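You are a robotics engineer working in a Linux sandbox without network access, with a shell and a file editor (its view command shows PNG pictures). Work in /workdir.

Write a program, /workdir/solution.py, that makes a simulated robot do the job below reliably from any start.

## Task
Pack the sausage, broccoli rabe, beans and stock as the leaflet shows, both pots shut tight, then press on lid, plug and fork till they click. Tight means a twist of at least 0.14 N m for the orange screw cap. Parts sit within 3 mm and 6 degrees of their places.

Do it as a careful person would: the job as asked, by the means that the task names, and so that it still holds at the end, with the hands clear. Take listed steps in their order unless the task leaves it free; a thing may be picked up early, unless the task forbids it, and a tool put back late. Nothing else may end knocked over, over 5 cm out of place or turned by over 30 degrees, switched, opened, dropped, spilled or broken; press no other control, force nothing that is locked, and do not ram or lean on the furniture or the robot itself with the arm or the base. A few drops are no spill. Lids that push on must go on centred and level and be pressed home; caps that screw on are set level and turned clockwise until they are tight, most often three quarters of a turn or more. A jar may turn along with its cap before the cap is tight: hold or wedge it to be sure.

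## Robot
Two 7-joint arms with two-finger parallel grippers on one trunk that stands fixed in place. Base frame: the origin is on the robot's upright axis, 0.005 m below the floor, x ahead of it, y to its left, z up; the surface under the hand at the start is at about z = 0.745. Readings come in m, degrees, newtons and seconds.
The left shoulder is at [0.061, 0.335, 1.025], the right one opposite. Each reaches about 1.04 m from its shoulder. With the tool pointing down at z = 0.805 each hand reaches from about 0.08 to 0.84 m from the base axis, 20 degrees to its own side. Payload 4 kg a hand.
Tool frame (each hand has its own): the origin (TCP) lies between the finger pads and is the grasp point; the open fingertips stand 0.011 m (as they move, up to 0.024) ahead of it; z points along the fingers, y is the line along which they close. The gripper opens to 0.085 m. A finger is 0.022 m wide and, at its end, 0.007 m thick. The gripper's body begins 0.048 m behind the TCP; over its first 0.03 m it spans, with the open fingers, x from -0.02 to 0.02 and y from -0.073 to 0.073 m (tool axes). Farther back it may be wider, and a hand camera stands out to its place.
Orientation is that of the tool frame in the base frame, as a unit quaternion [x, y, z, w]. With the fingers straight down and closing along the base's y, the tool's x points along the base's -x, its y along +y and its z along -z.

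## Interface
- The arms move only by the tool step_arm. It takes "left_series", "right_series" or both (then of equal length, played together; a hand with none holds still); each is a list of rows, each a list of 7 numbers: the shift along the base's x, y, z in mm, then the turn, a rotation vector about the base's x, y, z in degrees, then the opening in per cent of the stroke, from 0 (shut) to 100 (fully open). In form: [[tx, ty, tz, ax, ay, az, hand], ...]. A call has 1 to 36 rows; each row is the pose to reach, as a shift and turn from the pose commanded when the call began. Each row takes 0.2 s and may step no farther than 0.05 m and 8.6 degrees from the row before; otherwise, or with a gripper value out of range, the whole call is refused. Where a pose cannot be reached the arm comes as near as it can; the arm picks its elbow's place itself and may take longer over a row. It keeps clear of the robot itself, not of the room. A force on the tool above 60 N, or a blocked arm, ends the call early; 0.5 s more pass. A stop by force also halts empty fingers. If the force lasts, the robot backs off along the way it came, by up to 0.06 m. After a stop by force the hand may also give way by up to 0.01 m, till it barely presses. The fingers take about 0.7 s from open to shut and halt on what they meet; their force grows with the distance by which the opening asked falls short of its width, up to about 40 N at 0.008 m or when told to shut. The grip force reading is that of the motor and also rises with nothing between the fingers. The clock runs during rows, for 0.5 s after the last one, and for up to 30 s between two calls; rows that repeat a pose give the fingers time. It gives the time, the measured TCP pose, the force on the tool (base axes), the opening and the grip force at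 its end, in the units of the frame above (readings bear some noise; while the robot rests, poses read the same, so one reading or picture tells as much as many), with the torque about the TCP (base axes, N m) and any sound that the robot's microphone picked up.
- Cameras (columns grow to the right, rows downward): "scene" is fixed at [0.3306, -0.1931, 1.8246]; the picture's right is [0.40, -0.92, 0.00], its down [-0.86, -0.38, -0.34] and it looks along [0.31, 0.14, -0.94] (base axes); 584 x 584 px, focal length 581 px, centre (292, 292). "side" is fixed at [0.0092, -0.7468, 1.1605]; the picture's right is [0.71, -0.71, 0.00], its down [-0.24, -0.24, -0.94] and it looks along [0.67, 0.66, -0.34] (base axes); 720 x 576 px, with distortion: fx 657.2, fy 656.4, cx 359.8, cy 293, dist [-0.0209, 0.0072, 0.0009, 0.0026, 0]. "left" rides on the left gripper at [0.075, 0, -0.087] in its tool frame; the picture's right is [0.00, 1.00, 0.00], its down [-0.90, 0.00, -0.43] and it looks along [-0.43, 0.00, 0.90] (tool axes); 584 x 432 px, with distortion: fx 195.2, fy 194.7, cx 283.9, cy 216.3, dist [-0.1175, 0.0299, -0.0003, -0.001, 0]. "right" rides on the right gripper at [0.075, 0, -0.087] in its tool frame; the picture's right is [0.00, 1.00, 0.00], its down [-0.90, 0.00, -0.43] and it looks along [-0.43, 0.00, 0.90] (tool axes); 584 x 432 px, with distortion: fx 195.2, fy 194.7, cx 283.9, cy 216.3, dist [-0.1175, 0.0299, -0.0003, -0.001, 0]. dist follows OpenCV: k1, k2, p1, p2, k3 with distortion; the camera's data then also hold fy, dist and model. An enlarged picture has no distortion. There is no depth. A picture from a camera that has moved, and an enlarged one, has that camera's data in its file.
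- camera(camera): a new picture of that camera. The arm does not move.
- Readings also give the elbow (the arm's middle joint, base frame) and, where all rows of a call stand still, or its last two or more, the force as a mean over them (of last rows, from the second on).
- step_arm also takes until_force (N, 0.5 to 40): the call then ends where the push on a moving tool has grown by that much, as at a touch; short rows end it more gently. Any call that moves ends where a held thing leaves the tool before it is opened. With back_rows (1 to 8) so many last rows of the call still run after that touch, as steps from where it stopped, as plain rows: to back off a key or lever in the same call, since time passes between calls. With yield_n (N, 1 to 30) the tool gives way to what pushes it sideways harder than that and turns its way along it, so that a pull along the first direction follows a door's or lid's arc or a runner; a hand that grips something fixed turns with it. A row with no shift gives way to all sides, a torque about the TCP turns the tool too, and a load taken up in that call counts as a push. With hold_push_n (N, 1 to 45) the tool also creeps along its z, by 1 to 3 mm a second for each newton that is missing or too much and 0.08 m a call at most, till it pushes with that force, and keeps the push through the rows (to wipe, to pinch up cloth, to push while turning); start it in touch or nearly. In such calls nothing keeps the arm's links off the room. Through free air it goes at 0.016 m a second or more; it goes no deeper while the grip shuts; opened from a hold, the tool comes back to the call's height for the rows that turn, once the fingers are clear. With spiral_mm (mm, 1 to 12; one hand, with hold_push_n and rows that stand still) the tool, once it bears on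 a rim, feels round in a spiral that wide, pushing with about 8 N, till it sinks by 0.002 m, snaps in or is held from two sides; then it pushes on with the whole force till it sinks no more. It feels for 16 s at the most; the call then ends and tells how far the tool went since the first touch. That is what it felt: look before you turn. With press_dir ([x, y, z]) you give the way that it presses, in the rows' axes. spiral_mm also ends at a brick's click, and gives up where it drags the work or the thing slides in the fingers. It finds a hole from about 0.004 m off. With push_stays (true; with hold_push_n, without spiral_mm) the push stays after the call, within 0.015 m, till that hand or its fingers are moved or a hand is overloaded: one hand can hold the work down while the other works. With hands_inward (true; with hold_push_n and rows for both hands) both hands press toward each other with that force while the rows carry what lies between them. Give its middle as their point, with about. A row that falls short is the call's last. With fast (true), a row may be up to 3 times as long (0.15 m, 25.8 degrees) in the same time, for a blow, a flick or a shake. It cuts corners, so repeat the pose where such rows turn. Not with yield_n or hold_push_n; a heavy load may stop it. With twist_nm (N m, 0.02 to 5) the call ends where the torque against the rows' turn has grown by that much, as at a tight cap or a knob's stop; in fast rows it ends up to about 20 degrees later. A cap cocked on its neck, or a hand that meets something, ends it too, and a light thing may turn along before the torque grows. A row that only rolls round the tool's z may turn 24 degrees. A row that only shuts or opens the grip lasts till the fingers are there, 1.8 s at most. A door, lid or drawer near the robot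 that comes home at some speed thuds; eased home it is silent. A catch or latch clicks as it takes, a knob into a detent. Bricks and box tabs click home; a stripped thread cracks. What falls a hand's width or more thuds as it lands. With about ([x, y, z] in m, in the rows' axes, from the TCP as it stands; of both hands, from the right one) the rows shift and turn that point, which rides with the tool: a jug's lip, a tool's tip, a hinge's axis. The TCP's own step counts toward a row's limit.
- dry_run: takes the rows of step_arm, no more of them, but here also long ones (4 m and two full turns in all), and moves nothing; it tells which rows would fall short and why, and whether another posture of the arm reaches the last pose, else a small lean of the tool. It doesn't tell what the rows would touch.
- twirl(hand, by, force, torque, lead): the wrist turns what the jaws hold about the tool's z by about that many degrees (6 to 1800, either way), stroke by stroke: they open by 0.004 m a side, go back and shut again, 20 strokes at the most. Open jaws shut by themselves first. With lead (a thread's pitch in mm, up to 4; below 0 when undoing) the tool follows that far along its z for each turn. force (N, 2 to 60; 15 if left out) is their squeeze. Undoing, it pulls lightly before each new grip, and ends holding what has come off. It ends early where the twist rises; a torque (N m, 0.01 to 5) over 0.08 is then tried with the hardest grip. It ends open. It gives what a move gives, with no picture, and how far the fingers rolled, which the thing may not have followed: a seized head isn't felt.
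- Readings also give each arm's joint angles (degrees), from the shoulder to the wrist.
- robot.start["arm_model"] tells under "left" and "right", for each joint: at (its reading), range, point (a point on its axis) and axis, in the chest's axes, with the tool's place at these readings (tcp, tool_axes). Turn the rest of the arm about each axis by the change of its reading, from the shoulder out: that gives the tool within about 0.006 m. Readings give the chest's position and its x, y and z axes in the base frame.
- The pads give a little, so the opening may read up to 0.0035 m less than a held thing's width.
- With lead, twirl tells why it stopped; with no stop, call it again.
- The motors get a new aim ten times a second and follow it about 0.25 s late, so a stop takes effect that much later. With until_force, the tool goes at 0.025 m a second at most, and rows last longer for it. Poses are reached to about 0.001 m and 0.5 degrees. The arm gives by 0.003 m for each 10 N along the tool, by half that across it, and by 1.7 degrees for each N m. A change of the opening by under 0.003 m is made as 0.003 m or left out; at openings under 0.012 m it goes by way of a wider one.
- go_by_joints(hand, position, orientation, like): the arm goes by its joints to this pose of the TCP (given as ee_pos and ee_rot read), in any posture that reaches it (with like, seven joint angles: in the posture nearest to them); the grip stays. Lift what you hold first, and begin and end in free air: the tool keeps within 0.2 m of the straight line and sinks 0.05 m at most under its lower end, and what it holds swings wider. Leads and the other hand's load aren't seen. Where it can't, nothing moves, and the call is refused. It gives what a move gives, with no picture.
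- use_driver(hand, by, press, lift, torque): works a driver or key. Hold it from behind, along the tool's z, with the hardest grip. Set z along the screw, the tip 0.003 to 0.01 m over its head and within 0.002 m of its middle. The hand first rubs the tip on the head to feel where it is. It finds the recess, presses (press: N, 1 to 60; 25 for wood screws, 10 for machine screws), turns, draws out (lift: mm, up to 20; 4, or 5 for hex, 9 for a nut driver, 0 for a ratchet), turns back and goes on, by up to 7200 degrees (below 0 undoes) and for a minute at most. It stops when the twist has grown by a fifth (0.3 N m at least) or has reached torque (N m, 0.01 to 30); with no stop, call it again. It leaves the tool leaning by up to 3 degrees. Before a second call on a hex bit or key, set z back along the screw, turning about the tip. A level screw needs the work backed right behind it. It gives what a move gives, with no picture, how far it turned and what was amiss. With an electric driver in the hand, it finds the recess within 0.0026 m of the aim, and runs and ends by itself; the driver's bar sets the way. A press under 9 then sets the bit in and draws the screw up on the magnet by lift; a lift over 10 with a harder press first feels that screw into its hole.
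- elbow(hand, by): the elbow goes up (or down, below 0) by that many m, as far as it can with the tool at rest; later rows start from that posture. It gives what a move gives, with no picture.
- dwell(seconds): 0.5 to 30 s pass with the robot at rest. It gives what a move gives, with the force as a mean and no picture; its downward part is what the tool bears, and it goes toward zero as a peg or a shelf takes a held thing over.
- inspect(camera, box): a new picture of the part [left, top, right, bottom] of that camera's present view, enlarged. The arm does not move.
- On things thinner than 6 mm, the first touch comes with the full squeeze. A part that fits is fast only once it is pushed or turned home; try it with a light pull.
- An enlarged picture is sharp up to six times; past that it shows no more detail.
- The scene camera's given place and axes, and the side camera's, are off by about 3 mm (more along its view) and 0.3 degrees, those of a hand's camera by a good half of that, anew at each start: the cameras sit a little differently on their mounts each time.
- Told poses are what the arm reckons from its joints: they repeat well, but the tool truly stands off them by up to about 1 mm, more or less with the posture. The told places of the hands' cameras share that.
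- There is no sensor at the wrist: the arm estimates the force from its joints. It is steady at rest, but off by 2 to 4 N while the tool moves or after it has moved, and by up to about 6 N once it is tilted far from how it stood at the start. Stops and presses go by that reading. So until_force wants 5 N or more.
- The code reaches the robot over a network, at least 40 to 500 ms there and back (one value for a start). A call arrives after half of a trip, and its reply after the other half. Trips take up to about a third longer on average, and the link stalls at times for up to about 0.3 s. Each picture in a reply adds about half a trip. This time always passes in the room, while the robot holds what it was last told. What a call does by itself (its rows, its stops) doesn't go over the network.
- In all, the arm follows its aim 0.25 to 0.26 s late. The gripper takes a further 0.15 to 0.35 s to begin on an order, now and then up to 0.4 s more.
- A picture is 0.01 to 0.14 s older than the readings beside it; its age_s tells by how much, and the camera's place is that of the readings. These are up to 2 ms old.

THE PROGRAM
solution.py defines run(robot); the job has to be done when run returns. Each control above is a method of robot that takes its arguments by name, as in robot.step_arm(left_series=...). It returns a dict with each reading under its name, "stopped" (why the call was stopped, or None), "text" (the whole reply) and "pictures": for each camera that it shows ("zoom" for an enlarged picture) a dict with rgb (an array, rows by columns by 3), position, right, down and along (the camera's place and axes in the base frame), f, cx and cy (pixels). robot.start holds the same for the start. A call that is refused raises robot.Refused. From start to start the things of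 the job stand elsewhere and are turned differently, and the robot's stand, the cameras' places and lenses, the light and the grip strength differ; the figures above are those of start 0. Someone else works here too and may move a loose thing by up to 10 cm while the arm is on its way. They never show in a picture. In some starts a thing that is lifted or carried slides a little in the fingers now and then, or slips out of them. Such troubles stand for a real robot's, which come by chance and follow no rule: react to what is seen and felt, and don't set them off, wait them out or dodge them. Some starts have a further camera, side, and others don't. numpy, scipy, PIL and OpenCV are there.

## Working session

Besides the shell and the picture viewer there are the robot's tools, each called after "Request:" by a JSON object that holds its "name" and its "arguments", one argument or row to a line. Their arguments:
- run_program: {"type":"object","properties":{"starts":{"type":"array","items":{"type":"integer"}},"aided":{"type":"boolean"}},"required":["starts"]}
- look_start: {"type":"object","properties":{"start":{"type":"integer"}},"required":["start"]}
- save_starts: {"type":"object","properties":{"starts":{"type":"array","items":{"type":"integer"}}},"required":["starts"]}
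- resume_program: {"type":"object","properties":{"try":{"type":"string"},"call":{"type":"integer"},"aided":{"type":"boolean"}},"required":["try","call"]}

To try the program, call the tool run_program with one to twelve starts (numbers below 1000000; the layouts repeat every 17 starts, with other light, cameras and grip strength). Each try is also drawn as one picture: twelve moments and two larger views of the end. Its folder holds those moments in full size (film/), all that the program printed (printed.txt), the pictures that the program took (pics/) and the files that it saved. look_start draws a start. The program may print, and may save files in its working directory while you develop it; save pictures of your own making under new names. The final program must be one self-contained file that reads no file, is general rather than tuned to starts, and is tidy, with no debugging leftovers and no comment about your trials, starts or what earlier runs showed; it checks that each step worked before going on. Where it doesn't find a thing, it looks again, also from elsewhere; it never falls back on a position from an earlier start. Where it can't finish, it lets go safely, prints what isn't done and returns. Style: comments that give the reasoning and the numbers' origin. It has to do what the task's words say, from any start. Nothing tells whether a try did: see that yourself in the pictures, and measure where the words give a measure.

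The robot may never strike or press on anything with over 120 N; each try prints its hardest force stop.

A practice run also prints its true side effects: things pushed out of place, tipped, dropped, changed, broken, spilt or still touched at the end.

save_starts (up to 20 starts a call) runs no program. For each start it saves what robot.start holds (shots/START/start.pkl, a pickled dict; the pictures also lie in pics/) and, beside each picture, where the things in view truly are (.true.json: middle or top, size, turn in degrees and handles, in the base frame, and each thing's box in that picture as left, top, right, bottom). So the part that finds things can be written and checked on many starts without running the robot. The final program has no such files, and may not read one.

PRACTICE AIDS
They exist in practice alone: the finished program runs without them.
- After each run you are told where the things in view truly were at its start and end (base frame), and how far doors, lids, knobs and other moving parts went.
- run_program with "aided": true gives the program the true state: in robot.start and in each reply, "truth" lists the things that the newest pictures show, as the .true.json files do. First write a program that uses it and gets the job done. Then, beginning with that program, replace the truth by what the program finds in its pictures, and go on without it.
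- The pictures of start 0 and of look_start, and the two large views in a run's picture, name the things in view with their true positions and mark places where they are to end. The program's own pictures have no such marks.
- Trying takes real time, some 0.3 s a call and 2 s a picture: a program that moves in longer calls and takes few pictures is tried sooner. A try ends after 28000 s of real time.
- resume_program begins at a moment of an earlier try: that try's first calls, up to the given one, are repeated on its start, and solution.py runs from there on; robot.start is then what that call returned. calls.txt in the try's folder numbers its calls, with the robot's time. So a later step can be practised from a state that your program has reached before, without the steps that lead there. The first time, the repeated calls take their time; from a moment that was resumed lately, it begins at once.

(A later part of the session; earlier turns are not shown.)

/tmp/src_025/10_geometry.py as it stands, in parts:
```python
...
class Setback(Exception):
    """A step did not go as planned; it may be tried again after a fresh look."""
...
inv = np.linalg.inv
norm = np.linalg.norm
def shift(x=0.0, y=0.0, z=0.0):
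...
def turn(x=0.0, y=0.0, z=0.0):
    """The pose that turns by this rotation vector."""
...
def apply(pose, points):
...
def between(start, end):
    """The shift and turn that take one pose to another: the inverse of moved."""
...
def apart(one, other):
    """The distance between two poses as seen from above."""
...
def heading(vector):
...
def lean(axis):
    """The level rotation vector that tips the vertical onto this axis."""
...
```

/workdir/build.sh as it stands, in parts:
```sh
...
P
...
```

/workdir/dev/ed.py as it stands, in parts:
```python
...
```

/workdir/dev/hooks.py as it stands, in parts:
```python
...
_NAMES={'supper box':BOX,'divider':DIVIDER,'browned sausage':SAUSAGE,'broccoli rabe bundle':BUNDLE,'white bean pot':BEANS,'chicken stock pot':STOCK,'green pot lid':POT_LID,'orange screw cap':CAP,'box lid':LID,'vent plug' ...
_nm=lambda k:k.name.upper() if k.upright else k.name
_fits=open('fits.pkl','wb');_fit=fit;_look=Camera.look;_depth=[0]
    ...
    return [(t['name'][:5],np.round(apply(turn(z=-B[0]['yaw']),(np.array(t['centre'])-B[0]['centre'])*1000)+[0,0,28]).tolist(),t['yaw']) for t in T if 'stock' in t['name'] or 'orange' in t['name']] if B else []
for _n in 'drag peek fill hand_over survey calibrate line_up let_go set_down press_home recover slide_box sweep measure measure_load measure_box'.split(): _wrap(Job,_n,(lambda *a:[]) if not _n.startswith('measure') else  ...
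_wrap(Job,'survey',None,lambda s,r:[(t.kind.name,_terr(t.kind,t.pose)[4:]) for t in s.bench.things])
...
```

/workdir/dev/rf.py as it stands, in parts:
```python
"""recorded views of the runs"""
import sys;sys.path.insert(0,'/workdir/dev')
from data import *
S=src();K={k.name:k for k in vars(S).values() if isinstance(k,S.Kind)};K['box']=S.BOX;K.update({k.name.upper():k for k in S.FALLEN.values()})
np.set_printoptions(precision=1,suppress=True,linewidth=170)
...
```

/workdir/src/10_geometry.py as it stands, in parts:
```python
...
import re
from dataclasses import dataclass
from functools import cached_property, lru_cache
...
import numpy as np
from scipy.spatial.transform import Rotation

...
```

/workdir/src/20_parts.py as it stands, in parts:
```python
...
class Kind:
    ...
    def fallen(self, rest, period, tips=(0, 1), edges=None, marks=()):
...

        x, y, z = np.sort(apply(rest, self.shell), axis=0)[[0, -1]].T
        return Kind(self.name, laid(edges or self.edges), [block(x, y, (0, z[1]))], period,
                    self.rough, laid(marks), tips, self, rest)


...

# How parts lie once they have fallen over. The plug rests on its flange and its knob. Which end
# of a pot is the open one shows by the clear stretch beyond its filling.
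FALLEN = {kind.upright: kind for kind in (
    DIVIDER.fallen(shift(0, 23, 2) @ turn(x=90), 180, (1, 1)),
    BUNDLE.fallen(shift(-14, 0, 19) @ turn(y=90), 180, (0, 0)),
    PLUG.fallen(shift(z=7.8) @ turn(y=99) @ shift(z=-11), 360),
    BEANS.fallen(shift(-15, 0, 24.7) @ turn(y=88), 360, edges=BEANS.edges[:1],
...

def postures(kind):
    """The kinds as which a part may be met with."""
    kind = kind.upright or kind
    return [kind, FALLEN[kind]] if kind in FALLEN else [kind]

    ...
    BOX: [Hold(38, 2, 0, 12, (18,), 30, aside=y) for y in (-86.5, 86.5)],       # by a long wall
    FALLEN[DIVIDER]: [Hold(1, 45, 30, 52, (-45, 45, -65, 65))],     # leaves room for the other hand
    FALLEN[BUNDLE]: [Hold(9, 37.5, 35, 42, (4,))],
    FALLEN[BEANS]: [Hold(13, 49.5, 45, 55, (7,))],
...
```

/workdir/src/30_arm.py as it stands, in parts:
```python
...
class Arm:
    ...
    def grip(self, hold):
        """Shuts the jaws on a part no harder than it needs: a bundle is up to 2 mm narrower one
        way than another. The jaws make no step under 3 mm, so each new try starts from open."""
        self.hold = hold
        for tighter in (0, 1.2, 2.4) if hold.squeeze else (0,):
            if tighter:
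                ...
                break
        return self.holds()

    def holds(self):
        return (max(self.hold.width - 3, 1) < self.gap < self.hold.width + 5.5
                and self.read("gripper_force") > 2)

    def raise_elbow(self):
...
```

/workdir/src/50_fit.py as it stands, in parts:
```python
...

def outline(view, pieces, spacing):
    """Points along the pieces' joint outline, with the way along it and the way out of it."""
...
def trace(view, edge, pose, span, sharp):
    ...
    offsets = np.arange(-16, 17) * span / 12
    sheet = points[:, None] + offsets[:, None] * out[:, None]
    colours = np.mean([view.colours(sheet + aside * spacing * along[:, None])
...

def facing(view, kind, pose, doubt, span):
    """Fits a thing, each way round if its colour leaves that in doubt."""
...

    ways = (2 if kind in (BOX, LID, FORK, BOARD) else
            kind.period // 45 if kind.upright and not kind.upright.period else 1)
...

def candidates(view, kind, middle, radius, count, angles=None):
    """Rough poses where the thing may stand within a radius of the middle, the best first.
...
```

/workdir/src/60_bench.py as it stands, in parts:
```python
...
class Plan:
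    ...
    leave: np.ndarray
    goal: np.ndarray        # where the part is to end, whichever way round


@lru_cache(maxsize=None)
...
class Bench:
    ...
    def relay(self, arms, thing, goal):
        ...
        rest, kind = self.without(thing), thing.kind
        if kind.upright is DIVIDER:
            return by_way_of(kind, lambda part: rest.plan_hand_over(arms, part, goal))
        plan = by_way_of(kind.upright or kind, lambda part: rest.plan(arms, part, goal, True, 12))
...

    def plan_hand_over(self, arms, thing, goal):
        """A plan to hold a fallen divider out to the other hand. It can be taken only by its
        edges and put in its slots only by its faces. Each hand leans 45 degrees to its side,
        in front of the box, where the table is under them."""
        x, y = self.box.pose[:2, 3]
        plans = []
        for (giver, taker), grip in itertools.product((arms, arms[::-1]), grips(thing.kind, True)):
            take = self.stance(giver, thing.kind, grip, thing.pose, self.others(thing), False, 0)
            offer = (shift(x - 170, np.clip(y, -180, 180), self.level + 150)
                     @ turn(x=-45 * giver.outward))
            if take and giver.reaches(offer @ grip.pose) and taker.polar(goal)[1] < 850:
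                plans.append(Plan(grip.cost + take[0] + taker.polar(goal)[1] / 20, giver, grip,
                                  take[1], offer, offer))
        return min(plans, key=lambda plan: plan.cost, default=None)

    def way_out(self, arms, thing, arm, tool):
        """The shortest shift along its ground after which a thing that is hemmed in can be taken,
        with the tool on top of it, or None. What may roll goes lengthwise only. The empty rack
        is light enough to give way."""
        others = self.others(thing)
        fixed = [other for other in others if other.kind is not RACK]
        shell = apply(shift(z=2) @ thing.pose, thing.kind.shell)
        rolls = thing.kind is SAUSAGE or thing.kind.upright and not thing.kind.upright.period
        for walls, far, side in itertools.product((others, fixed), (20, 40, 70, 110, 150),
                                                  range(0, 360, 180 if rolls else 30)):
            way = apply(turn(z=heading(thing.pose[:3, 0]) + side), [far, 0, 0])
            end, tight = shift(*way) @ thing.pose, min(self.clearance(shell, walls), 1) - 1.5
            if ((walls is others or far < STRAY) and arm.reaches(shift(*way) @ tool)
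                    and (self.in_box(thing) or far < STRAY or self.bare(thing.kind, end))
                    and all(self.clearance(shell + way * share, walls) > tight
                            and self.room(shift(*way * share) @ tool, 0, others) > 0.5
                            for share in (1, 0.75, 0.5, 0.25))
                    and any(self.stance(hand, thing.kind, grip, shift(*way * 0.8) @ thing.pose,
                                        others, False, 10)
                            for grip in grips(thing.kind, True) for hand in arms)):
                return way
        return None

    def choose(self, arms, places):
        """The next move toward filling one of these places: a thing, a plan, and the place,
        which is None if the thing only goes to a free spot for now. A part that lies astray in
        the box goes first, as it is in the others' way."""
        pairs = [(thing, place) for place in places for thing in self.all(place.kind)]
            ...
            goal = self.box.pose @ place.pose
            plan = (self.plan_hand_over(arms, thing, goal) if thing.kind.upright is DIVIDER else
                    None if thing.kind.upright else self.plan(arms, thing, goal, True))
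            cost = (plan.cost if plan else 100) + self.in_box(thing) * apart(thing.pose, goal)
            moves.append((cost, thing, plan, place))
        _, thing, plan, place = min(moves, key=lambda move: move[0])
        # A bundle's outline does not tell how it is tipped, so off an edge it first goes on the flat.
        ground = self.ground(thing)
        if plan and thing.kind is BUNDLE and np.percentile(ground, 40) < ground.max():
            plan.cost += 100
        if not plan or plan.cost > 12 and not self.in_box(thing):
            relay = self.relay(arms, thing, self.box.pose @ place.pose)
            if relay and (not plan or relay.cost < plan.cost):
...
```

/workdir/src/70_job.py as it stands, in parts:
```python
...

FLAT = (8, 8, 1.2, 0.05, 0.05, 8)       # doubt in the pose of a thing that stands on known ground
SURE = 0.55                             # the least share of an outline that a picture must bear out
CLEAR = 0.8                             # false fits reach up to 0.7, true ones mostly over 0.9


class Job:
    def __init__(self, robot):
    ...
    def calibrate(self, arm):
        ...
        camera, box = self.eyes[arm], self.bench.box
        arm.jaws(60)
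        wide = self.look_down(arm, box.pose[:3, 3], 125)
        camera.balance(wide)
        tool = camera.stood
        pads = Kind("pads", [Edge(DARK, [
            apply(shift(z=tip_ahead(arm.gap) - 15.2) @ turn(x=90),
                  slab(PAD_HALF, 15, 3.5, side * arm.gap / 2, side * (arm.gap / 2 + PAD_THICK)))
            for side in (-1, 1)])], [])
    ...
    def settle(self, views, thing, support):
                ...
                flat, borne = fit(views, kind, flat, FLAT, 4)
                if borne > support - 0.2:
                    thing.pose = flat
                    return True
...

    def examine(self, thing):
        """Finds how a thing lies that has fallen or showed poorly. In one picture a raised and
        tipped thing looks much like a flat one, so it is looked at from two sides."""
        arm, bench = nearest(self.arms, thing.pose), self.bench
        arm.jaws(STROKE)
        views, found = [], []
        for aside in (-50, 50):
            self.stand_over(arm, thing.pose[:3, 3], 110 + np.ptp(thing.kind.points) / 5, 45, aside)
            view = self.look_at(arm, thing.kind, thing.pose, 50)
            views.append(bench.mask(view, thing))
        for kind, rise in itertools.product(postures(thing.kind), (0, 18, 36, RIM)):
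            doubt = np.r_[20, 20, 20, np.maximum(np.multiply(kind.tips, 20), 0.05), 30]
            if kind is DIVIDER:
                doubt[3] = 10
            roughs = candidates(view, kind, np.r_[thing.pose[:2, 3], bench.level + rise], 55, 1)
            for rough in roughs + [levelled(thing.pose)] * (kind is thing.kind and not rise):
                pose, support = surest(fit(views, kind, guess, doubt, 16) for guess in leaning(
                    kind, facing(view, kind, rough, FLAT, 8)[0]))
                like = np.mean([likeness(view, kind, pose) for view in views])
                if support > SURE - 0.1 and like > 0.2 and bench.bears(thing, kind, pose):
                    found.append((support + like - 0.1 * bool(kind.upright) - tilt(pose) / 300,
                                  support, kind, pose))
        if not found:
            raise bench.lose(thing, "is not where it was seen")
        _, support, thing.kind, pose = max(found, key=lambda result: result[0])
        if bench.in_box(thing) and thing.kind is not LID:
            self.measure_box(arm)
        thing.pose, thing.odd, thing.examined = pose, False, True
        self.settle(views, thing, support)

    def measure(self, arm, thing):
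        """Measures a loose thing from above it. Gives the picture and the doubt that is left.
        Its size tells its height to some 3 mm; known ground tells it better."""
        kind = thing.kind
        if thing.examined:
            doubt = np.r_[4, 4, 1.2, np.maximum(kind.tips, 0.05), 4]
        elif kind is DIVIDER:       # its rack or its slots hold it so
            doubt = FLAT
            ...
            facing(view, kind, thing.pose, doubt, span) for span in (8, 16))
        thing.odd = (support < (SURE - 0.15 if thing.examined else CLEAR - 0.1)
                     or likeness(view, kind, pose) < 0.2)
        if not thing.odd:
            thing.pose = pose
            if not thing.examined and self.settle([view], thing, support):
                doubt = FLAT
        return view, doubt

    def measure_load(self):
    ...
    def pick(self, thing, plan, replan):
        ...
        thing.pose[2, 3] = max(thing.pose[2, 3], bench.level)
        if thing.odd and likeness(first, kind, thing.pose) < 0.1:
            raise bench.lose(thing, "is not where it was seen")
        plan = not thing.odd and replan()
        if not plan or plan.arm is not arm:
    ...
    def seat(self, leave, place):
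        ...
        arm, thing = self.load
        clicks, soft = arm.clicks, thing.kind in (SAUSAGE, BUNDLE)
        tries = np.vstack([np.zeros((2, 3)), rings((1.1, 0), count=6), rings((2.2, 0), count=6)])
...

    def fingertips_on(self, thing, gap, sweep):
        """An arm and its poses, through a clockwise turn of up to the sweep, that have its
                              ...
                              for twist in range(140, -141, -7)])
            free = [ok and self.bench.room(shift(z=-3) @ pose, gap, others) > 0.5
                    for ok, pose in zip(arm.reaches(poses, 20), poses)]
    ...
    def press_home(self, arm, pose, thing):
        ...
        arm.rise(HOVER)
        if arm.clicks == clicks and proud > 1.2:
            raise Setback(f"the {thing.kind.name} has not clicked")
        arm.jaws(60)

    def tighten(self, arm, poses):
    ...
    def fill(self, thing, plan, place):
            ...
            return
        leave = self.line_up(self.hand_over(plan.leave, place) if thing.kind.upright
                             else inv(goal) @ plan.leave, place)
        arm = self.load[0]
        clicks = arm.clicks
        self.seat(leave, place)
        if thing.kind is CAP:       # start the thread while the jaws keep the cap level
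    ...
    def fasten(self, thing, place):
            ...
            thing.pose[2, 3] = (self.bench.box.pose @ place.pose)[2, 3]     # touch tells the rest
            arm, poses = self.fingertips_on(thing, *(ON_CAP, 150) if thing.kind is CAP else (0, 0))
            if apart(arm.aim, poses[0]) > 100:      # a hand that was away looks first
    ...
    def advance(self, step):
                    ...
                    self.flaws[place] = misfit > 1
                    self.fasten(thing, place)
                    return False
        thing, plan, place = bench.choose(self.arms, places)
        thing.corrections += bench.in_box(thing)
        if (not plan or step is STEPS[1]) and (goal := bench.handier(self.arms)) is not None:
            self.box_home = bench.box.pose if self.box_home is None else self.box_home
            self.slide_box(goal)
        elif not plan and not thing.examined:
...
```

```bash
cd /workdir && cat > /tmp/e3.py <<'EOF'
import sys;sys.path.insert(0,'/workdir/dev')
from ed import *
sub('20','''        return Kind(self.name, laid(edges or self.edges), [block(x, y, (0, z[1]))], period,
                    self.rough, laid(marks), tips, self, rest)
''','''        solid = block(x, y, (0, z[1]), 0 if period else x[1])
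        return Kind(self.name, laid(edges or self.edges), [solid], period, self.rough, laid(marks),
                    tips, self, rest)
''')
sub('20','''    BUNDLE.fallen(shift(-14, 0, 19) @ turn(y=90), 180, (0, 0)),
''','''    FORK.fallen(turn(y=-2.4) @ shift(0, 6.5, 10) @ turn(x=90), 360),
    BUNDLE.fallen(shift(-14, 0, 19) @ turn(y=90), 360, (0, 0)),
''')
sub('20','''

def postures(kind):
    """The kinds as which a part may be met with."""''','''INVERTED = {kind: kind.fallen(shift(z=kind.height) @ turn(x=180), kind.period, kind.tips)
            for kind in (BUNDLE, POT_LID, CAP, FORK)}
# One hand can't turn these upright, so they are passed to the other.
PASSED = (FALLEN[DIVIDER], FALLEN[FORK], *INVERTED.values())


def postures(kind):
    """The kinds as which a part may be met with, as far as their outlines differ."""''')
sub('20','''    FALLEN[DIVIDER]: [Hold(1, 45, 30, 52, (-45, 45, -65, 65))],     # leaves room for the other hand
''','''    # What is to be passed on is held so that the other hand has room: the fork by its head.
    FALLEN[DIVIDER]: [Hold(tip, 45, 30, 52, (-45, 45, -68, 68), cost=cost)
                      for tip, cost in ((-5, 0), (1, 8))],
    FALLEN[FORK]: [Hold(6, 2, 0, 16, (38,))],
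    INVERTED[FORK]: [Hold(2.5, 21, 0, 28, (35,))],
    INVERTED[BUNDLE]: [Hold(10, 37.5, 35, 42)],
    INVERTED[POT_LID]: [Hold(3, 57, 52, 61)],
    INVERTED[CAP]: [Hold(3, 41.5, 35, 46)],
''')
sub('30','''        for tighter in (0, 1.2, 2.4) if hold.squeeze else (0,):''','''        for tighter in (0, 1.2, 2.4, 3.6) if hold.squeeze else (0,):''')
sub('30','''a bundle is up to 2 mm narrower''','''a bundle is up to 4 mm narrower''')
sub('30','''                break
        return self.holds()

    def holds(self):
        return (max(self.hold.width - 3, 1) < self.gap < self.hold.width + 5.5
''','''                break
        if not self.holds():
            self.jaws(hold.free)
        return self.holds()

    def holds(self):
        return (max(0.87 * self.hold.width - 1.5, 0.6) < self.gap < self.hold.width + 5.5
''')
sub('50','''    ways = (2 if kind in (BOX, LID, FORK, BOARD) else''','''    ways = (2 if (kind.upright or kind) in (BOX, LID, FORK, BOARD) else''')
sub('50','''def candidates(view, kind''','''def close_up(view, middle, radius):
    """The tones on a sheet that faces the camera, four to the mm, with each one's offset from the
    middle in the sheet's axes, and those axes."""
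    axes = turn(*lean(view.eye - middle))
    xs, ys = np.meshgrid(*[np.arange(-radius, radius, 0.25)] * 2)
    offsets = np.stack([xs, ys, 0 * xs], -1)
    colours = cv2.GaussianBlur(view.colours(middle + apply(axes, offsets)), (0, 0), 1.5)
    return view.tones(colours), offsets, axes


def bundle_axis(views, middle):
    """A bundle's axis, pointing up. Its outline is too round to tell it, but its stems, which are
    its strongest green, are wound round the axis. Good to some 5 degrees."""
    tangents, weights = [np.eye(3)[:2]], [[1e-6] * 2]
    for view in views:
        tones, offsets, axes = close_up(view, middle, 21)
        on = (norm(offsets, axis=2) < 17.5) & (LEAF.match(tones) > 0.5)
        if on.any():
            dy, dx = (slope[on] for slope in np.gradient(tones[..., 2]))
            x, y, _ = 0.93 * offsets[on].T      # its surface is nearer than the sheet
            along = np.cross(np.c_[x, y, np.sqrt(19 ** 2 - x * x - y * y)], np.c_[dx, dy, 0 * dx])
            strength = norm(tones[on, :2], axis=1)
            weight = np.clip(strength / np.percentile(strength, 95) - 0.4, 0, 1) ** 2
            weight *= np.hypot(dx, dy)
            tangents.append(apply(axes, along / (norm(along, axis=1, keepdims=True) + 1e-9)))
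            weights.append(weight / (weight.sum() + 1e-9))
    tangents, weights, axis = np.vstack(tangents), np.concatenate(weights), np.zeros(3)
    for _ in range(6):
        agreeing = weights / (1 + (tangents @ axis / 0.2) ** 2)
        axis = np.linalg.eigh(tangents.T * agreeing @ tangents)[1][:, 0]
    return axis if axis[2] > 0 else -axis


def bundle_posture(views, thing):
    """A bundle's kind and pose. On its side it rests with its florets lower than its foot.
    From a lean of 12 degrees it rights itself, so only what is more counts."""
    middle = apply(thing.pose, [0, 0, thing.kind.height / 2])
    axis = bundle_axis(views, middle)
    slope = norm(lean(axis))
    if slope > 66:
        return FALLEN[BUNDLE], shift(*middle) @ turn(z=heading(-axis)) @ shift(z=-19)
    return BUNDLE, (shift(*middle) @ turn(*lean(axis) * (1 - 12 / max(slope, 12)))
                    @ shift(z=-BUNDLE.height / 2))


def upside_down(views, kind, pose):
    """Whether a bundle shows its smooth foot, where the tones change by 0.03 a mm against 0.1 or
    more among the florets; or a pot's lid its hollow, which is darker than the rim round it."""
    if kind is BUNDLE:
        tops = [close_up(view, apply(pose, [0, 0, 26]), 6.5)[0] for view in views]
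        return np.median([np.hypot(*np.gradient(norm(top[..., :2], axis=2), 0.25))
                          for top in tops]) < 0.055
    circles = rings(*[(kind.bounds[1][0] - inset, 14) for inset in (1.6, 5.5)]).reshape(2, -1, 3)
    return kind in (POT_LID, CAP) and np.median(
        [np.subtract(*view.tones(view.colours(apply(pose, circles)))[..., 2]) for view in views]) > 0.1


def candidates(view, kind''')
sub('50','''        sheet = points[:, None] + offsets''','''        sheet = points[:, None] + offsets''') if 0 else None
sub('50','''def facing(view''','''def credible(views, kind, pose, support, least):
    """A sharp outline makes up for a poor match of colour, as of a sausage on sunny wood."""
    like = np.mean([likeness(view, kind, pose) for view in views])
    return support > least and like > (0.02 if support > CLEAR else 0.2)


def facing(view''')
sub('50','''def outline(view''','''FLAT = (8, 8, 1.2, 0.05, 0.05, 8)       # doubt in the pose of a thing that stands on known ground
SURE = 0.55                             # the least share of an outline that a picture must bear out
CLEAR = 0.8                             # false fits reach up to 0.7, true ones mostly over 0.9


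def outline(view''')
sub('70','''FLAT = (8, 8, 1.2, 0.05, 0.05, 8)       # doubt in the pose of a thing that stands on known ground
SURE = 0.55                             # the least share of an outline that a picture must bear out
CLEAR = 0.8                             # false fits reach up to 0.7, true ones mostly over 0.9


''','')
sub('60','''    goal: np.ndarray        # where the part is to end, whichever way round
''','''    goal: np.ndarray        # where the part is to end, whichever way round
    then: "Plan" = None     # how the other hand goes on, if it takes the part over
''')
sub('60','''        if kind.upright is DIVIDER:
''','''        if kind in PASSED:
''')
fn('60','plan_hand_over','''
    def plan_hand_over(self, arms, thing, goal):
        """A plan to hold a fallen part out to the other hand, which brings it to its goal. Each
        hand leans to its side by half the turn that the part needs. They meet in front of the
        box, where the table is under them."""
        def ways(arm, kind, pose, leaving):
            found = ((grip, self.stance(arm, kind, grip, pose, others, leaving, 3))
                     for grip in grips(kind, True))
            return [Plan(grip.cost + way[0], arm, grip, way[1], way[1], goal) for grip, way
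                    in itertools.islice(((grip, way) for grip, way in found if way), 6)]

        def room_between(*tools):
            one, other = (apply(tool, hand_points(round(plan.grip.hold.free + 8))[::3])
                          for tool, plan in zip(tools, (first, then)))
            return KDTree(one).query(other, distance_upper_bound=20)[0].min()

        part, others, plans = thing.kind.upright, self.others(thing), []
        x, y = self.box.pose[:2, 3]
        for giver, taker in (arms, arms[::-1]):
            firsts = ways(giver, thing.kind, thing.pose, False)
            for first, then, end in itertools.product(
                    firsts, firsts and ways(taker, part, goal, True), (0, 180)):
                offer = (shift(min(x - 170, 520), np.clip(y, -120, 120), self.level + 150)
                         @ turn(x=-tilt(thing.kind.rest) / 2 * giver.outward) @ turn(z=end))
                held, tool = offer @ thing.kind.rest, offer @ first.grip.pose
                if held[2, 2] < -0.1:       # on its side it looks alike either way up
                    held = held @ shift(z=part.height) @ turn(x=180)
                for spin in range(0, 360, part.period or 90) if tool[0, 0] > 0 else ():
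                    take = held @ turn(z=spin)
                    if giver.reaches(tool) and taker.reaches(take @ then.grip.pose, 0, 15):
                        room = min(room_between(tool, take @ then.grip.pose), 20)
                        cost = (first.cost + then.cost + 20 - room
                                + abs(taker.twist(take @ then.grip.pose)) / 30)
                        if room > 4:
                            plans.append(replace(first, cost=cost, leave=offer,
                                                 then=replace(then, take=take)))
        return min(plans, key=lambda plan: plan.cost, default=None)
''')
sub('10','from dataclasses import dataclass','from dataclasses import dataclass, replace')
sub('10','from scipy.spatial.transform','from scipy.spatial import KDTree\nfrom scipy.spatial.transform')
fn('60','way_out','''
    def way_out(self, arms, thing, arm, tool):
        """The shortest shift along its ground after which a thing that is hemmed in can be taken,
        with the tool on top of it, or None. What may roll goes lengthwise only. The rack is light
        enough to be pushed ahead, if it has to be."""
        def after(way):
            racks = [Thing(RACK, shift(*way * pushed) @ rack.pose) for rack in self.all(RACK)]
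            return [other for other in self.others(thing) if other.kind is not RACK] + racks

        kind, shell = thing.kind, apply(shift(z=2) @ thing.pose, thing.kind.shell)
        rolls = kind is SAUSAGE or kind.period and kind.upright and not kind.upright.period
        tight = min(self.clearance(shell, self.others(thing)), 1) - 1.5
        for (far, pushed), side in itertools.product(
                ((15, 0), (30, 0), (50, 0), (25, 1), (STRAY, 1), (75, 0), (110, 0), (150, 0)),
                range(0, 360, 180 if rolls else 30)):
            way = apply(turn(z=heading(thing.pose[:3, 0]) + side), [far, 0, 0])
            end = shift(*way * 0.9) @ thing.pose
            if (arm.reaches(shift(*way) @ tool)
                    and (self.in_box(thing) or far <= STRAY or self.bare(kind, end))
                    and all(self.clearance(shell + part, after(part)) > tight
                            and self.room(shift(*part) @ tool, 0, after(part)) > 0.5
                            for part in np.linspace(way, way / 4, 4))
                    and any(self.stance(hand, kind, grip, end, after(way), False, 10)
                            for grip in grips(kind, True) for hand in arms)):
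                return way
        return None
''')
sub('60','''            plan = (self.plan_hand_over(arms, thing, goal) if thing.kind.upright is DIVIDER else
''','''            plan = (self.plan_hand_over(arms, thing, goal) if thing.kind in PASSED else
''')
sub('60','''            cost = (plan.cost if plan else 100) + self.in_box(thing) * apart(thing.pose, goal)
''','''            cost = plan.cost if plan else 100
            if self.in_box(thing) or thing.kind is DIVIDER:     # one isn't carried over the other
                cost += apart(thing.pose, goal if self.in_box(thing) else self.box.pose) / 2
''')
sub('60','''        # A bundle's outline does not tell how it is tipped, so off an edge it first goes on the flat.
        ground = self.ground(thing)
        if plan and thing.kind is BUNDLE and np.percentile(ground, 40) < ground.max():
            plan.cost += 100
        if not plan or plan.cost > 12 and not self.in_box(thing):
''','''        # A bundle that leans can't be taken squarely enough, so it first goes on the flat.
        if plan and thing.kind is BUNDLE and tilt(thing.pose) > 0.5:
            plan.cost += 100
        if not plan or plan.cost > (100 if plan.then or self.in_box(thing) else 12):
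''')
sub('60','''            cost = plan.cost if plan else 100
            if''','''            cost = plan.cost if plan else 1000
            if''')
sub('70','''                if borne > support - 0.2:
''','''                if borne > support - 0.1 - kind.rough / 2:
''')
fn('70','examine','''
    def examine(self, thing):
        """Finds how a thing lies that has fallen or showed poorly. In one picture a raised and
        tipped thing looks much like a flat one, so it is looked at from two sides."""
        arm, bench, was = nearest(self.arms, thing.pose), self.bench, thing.kind
        arm.jaws(STROKE)
        views, found = [], []
        for aside in (-50, 50):
            self.stand_over(arm, thing.pose[:3, 3], 110 + np.ptp(was.points) / 5, 45, aside)
            view = self.look_at(arm, was, thing.pose, 50)
            views.append(bench.mask(view, thing))
        for kind in postures(was):
            roughs = [levelled(thing.pose)] + [
                rough for rise in (0, 18, 36, RIM) for rough in
                candidates(view, kind, np.r_[thing.pose[:2, 3], bench.level + rise], 55, 1)]
            doubt = np.r_[20, 20, 20, np.maximum(np.multiply(kind.tips, 20), 0.05), 30]
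            doubt[3] += 10 * (kind is DIVIDER)
            for rough in roughs:
                for guess in leaning(kind, facing(view, kind, rough, FLAT, 8)[0]):
                    pose, support = fit(views, kind, guess, doubt, 16)
                    if credible(views, kind, pose, support, 0.45) and bench.bears(thing, kind, pose):
                        odds = support + likeness(view, kind, pose) - tilt(pose) / 200
                        found.append((odds - 0.1 * bool(kind.upright), support, kind, pose))
        if not found:
            raise bench.lose(thing, "is not where it was seen")
        _, support, kind, pose = max(found, key=lambda result: result[0])
        if bench.in_box(thing) and kind is not LID:
            self.measure_box(arm)
        thing.kind, thing.pose, thing.odd, thing.examined = kind, pose, False, True
        if kind in postures(BUNDLE):
            thing.kind, thing.pose = bundle_posture(views, thing)
        if any(thing.kind.tips) or tilt(thing.pose) < 0.5:
            self.settle(views, thing, support)
        if thing.kind in INVERTED and (
                was is INVERTED[FORK] or upside_down(views, thing.kind, thing.pose)):
            thing.kind = INVERTED[thing.kind]
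''')
sub('70','''        thing.odd = (support < (SURE - 0.15 if thing.examined else CLEAR - 0.1)
                     or likeness(view, kind, pose) < 0.2)
        if not thing.odd:
            thing.pose = pose
            if not thing.examined and self.settle([view], thing, support):
                doubt = FLAT
        return view, doubt
''','''        thing.odd = not credible([view], kind, pose, support, 0.4 if thing.examined else 0.7)
        if thing.odd and likeness(view, kind, pose) < 0.1:
            raise self.bench.lose(thing, "is not where it was seen")
        thing.pose = pose
        if not thing.examined:
            thing.odd |= kind is BUNDLE and norm(lean(bundle_axis([view], apply(pose, [0, 0, 14])))) > 11
            if self.settle([view], thing, support):
                doubt = FLAT
        return view, doubt
''')
sub('70','''        if thing.odd and likeness(first, kind, thing.pose) < 0.1:
            raise bench.lose(thing, "is not where it was seen")
''','')
fn('70','hand_over','''
    def hand_over(self, plan):
        """Passes the load to the other hand, which looks at it first."""
        (giver, thing), taker, grip = self.load, plan.then.arm, plan.then.grip
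        part = thing.kind.upright
        self.go(giver, plan.leave @ plan.grip.pose)
        taker.jaws(grip.hold.free + 8)
        self.travel(taker, plan.then.take @ grip.pose @ shift(z=-HOVER))
        view = self.eyes[taker].look(apply(plan.then.take, part.points), 8)
        pose, support = fit([view], part, plan.then.take, (2, 2, 2, 0.5, 0.5, 0.5), 4)
        taker.line((pose if support > 0.4 else plan.then.take) @ grip.pose, step=5, until_force=8.0)
        held = giver.holds() and taker.grip(grip.hold)
        free = giver if held else taker
        free.jaws(max(free.opening, free.gap + 8))
        free.line(free.aim @ shift(z=-HOVER))
        if held:
            # Should it have to be put down again, the rack is where a divider can stand.
            spots = [spot for _, spot in self.bench.spots(thing, part)] if part is DIVIDER else []
            thing.kind, thing.pose = part, (spots + [levelled(thing.pose)])[0]
            self.load, self.in_hand = (taker, thing), inv(grip.pose)
        self.park([free])
        if not held:
            raise Setback(f"the other hand missed the {part.name}")
''')
sub('70','''        leave = self.line_up(self.hand_over(plan.leave, place) if thing.kind.upright
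                             else inv(goal) @ plan.leave, place)
        arm = self.load[0]
        clicks = arm.clicks
''','''        if plan.then:
            self.hand_over(plan)
            plan = plan.then
        leave = self.line_up(inv(goal) @ plan.leave, place)
        arm, clicks = plan.arm, plan.arm.clicks
''')
sub('70','''            free = [ok and self.bench.room(shift(z=-3) @ pose, gap, others) > 0.5''','''            free = [ok and self.bench.room(shift(z=-sink) @ pose, gap, others) > 0.5''')
sub('70','''    def fingertips_on(self, thing, gap, sweep):''','''    def fingertips_on(self, thing, gap=0, sweep=0, sink=3):''')
sub('70','''self.fingertips_on(thing, *(ON_CAP, 150) if thing.kind is CAP else (0, 0))''','''self.fingertips_on(thing, *(ON_CAP, 150) * (thing.kind is CAP))''')
fn('70','drag','''
    def drag(self, thing, way=None):
        """Draws a part along with the fingertips on its top; with no way given, into the open.
        They hold better than the table does, so 4 N will do, which no food minds."""
        arm, (tool,) = self.fingertips_on(thing, sink=1)
        way = self.bench.way_out(self.arms, thing, arm, tool) if way is None else way
        thing.odd = True
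        if way is None:
            raise Setback(f"no grip gets the {thing.kind.name} to its place")
        self.go(arm, arm.within_reach(shift(z=HOVER) @ tool))
        arm.jaws(0)
        soft = (thing.kind.upright or thing.kind) in FOOD
        arm.lower(shift(z=0 if soft else -10) @ tool, 14)
        arm.line(arm.loaded(4 if soft else 8))
        start = arm.pose
        arm.line(shift(*way) @ arm.aim, step=5, until_force=15.0)
        thing.pose = shift(*between(start, arm.pose)[:2]) @ thing.pose
        arm.rise(HOVER)
''')
sub('70','thing.kind in (SAUSAGE, BUNDLE)','thing.kind in FOOD')
sub('20','''
# How parts lie once''','''FOOD = (SAUSAGE, BUNDLE)

# How parts lie once''')
sub('70','''        if arm.clicks == clicks and proud > 1.2:
            raise Setback(f"the {thing.kind.name} has not clicked")
        arm.jaws(60)
''','''        arm.jaws(60)
        if arm.clicks == clicks and thing.kind is FORK and not thing.corrections:
            thing.kind = INVERTED[FORK]     # it looks the same so, but its clips don't take it
        if arm.clicks == clicks and (proud > 1.2 or thing.kind.upright):
            thing.odd = True
            raise Setback(f"the {thing.kind.name} has not clicked")
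''')
sub('70','''                    self.fasten(thing, place)
                    return False
''','''                    self.fasten(thing, place)
                    return False
                if thing.kind is BUNDLE and misfit < 3 and tilt(thing.pose) < 3:
                    thing.corrections += 1      # there is no room to take it again
                    self.drag(thing, between(thing.pose, bench.box.pose @ place.pose)[:2])
                    return False
''')
# dev
sub('/workdir/dev/hooks.py',"_nm=lambda k:k.name.upper() if k.upright else k.name","_nm=lambda k:k.name.title() if k in INVERTED.values() else k.name.upper() if k.upright else k.name")
sub('/workdir/dev/rf.py',"for k in S.FALLEN.values()})","for k in S.FALLEN.values()});K.update({k.name.title():k for k in S.INVERTED.values()})")
EOF
python /tmp/e3.py && ./build.sh drop; cd dev; cat > t1.py <<'EOF'
from exam import *
import time
seen=set()
for nm in('gre','ora','bro'):
  for u,v in pairs('02[6-9]',nm):
    key=(v.run,nm,v.t['tilt']//9)
    if key in seen: continue
    seen.add(key);k=K[v.r['kind'].lower()];P=S.shift(*np.array(v.t['centre'])*1000)@S.shift(z=-k.height/2);P=S.fit([u,v],k,P,(8,8,3,2,2,5),4)[0]
    if nm=='bro': k,P=S.bundle_posture([u,v],S.Thing(k,P))
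    print(nm,v.t['tilt'],'L' if k.upright else int(S.upside_down([u,v],k,P)),end=' | ')
print()
for run,t,nm,k2 in(('026_start3',178,'DIVIDER',None),('026_start14',177,'DIVIDER',None),('026_start10',262,'DIVIDER',None),('026_start6',200,'DIVIDER',None),('026_start9',1110,'orange cap','Orange Cap'),('026_start13',1640,'fork','FORK'),('026_start3',1610,'fork','Fork'),('026_start0',480,'broccoli rabe','Broccoli Rabe'),('026_start6',720,'green lid','Green Lid')):
    b,arms=Run(run).bench(t);th=[x for x in b.things if x.kind is K[nm]][-1]
    if k2: th.kind=K[k2];th.pose=S.levelled(th.pose)
    pl=[p for p in S.PLACES if p.kind is th.kind.upright and p not in b.packed][0];t0=time.time();p=b.plan_hand_over(arms,th,b.box.pose@pl.pose)
    print(run,nm,'%.1fs'%(time.time()-t0),p and (p.arm.side,round(p.cost),p.arm.polar(p.leave@p.grip.pose),p.then.arm.polar(p.then.take@p.then.grip.pose)),end=' ')
    if not p:
        j=S.Job.__new__(S.Job);j.bench=b;j.arms=arms;arm,(tool,)=j.fingertips_on(th,sink=1);print(b.way_out(arms,th,arm,tool),'%.1fs'%(time.time()-t0),end='')
    print()
EOF
OMP_NUM_THREADS=1 python t1.py
```

```text
2395 lines
gre 0 0 | gre 180 1 | gre 163 1 | gre 180 1 | gre 0 0 | gre 0 0 | ora 11 0 | ora 180 1 | ora 0 0 | ora 180 1 | ora 0 0 | bro 32 0 | bro 180 1 | bro 31 0 | bro 20 0 | bro 36 0 | bro 53 0 | bro 56 0 | bro 0 0 | bro 180 1 | bro 0 0 | bro 94 L | bro 102 L | bro 0 0 | bro 0 0 | bro 0 0 | bro 0 0 | bro 0 0 | bro 32 0 | bro 0 0 | bro 0 0 | bro 103 L | bro 0 0 | bro 103 L | 
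026_start3 DIVIDER 0.1s None None 1.2s
026_start14 DIVIDER 0.0s None None 0.9s
026_start10 DIVIDER 0.1s ('left', 16, array([-32. , 589.6, 905.7, -24.8, -41.5,  40.3]), array([ 36.1, 535. , 913.9,  29.4, -35.2, -40.2])) 
026_start6 DIVIDER 0.0s None None 2.1s
026_start9 orange cap 0.2s ('right', 19, array([ 52.3, 568.8, 912.1,  -7.9,  -6.1, -52.3]), array([-30.9, 408.4, 910.6,   0. ,   0. , -59.1])) 
026_start13 fork 0.0s None [-14.2  -4.9   0. ] 0.2s
026_start3 fork 0.0s ('right', 17, array([ 44.2, 472.6, 924.2,  -7. ,  -7.2, -44.2]), array([ -39.6,  518.1,  924.4,   -6.4,    7.7, -140.4])) 
026_start0 broccoli rabe 0.9s ('right', 21, array([ 28.7, 524.3, 928.5,   0. ,  -0. , -28.7]), array([-41.6, 615.2, 933.5,   0. ,   0. , 131.6])) 
026_start6 green lid 0.2s ('left', 23, array([-31.4, 403.1, 915.4,  -0. ,  -0. ,  31.4]), array([ 52.4, 563.2, 918. ,  12.2, -15.8,  37.6])) 
```

```bash
cd /workdir && ls && wc -l src/* && cat build.sh
```

```text
build.sh
dev
pics
runs
shots
solution.py
src
start0
tmp
   129 src/10_geometry.py
   280 src/20_parts.py
   244 src/30_arm.py
   147 src/40_view.py
   284 src/50_fit.py
   442 src/60_bench.py
   726 src/70_job.py
  2252 total
#!/bin/bash
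cd /workdir
python - "$1" <<'P'
import glob,sys
s='\n\n\n'.join(open(f).read().strip('\n') for f in sorted(glob.glob('src/*.py')))+'\n'
if sys.argv[1]!='clean': s+='\n'+open('dev/spy.py').read()+open('dev/hooks.py').read()
if sys.argv[1]=='drop': s+=open('dev/drops.py').read()
open('solution.py','w').write(s);compile(s,'s','exec');print(s.count('\n'),'lines')
P
python -m pyflakes solution.py 2>/dev/null | head
```

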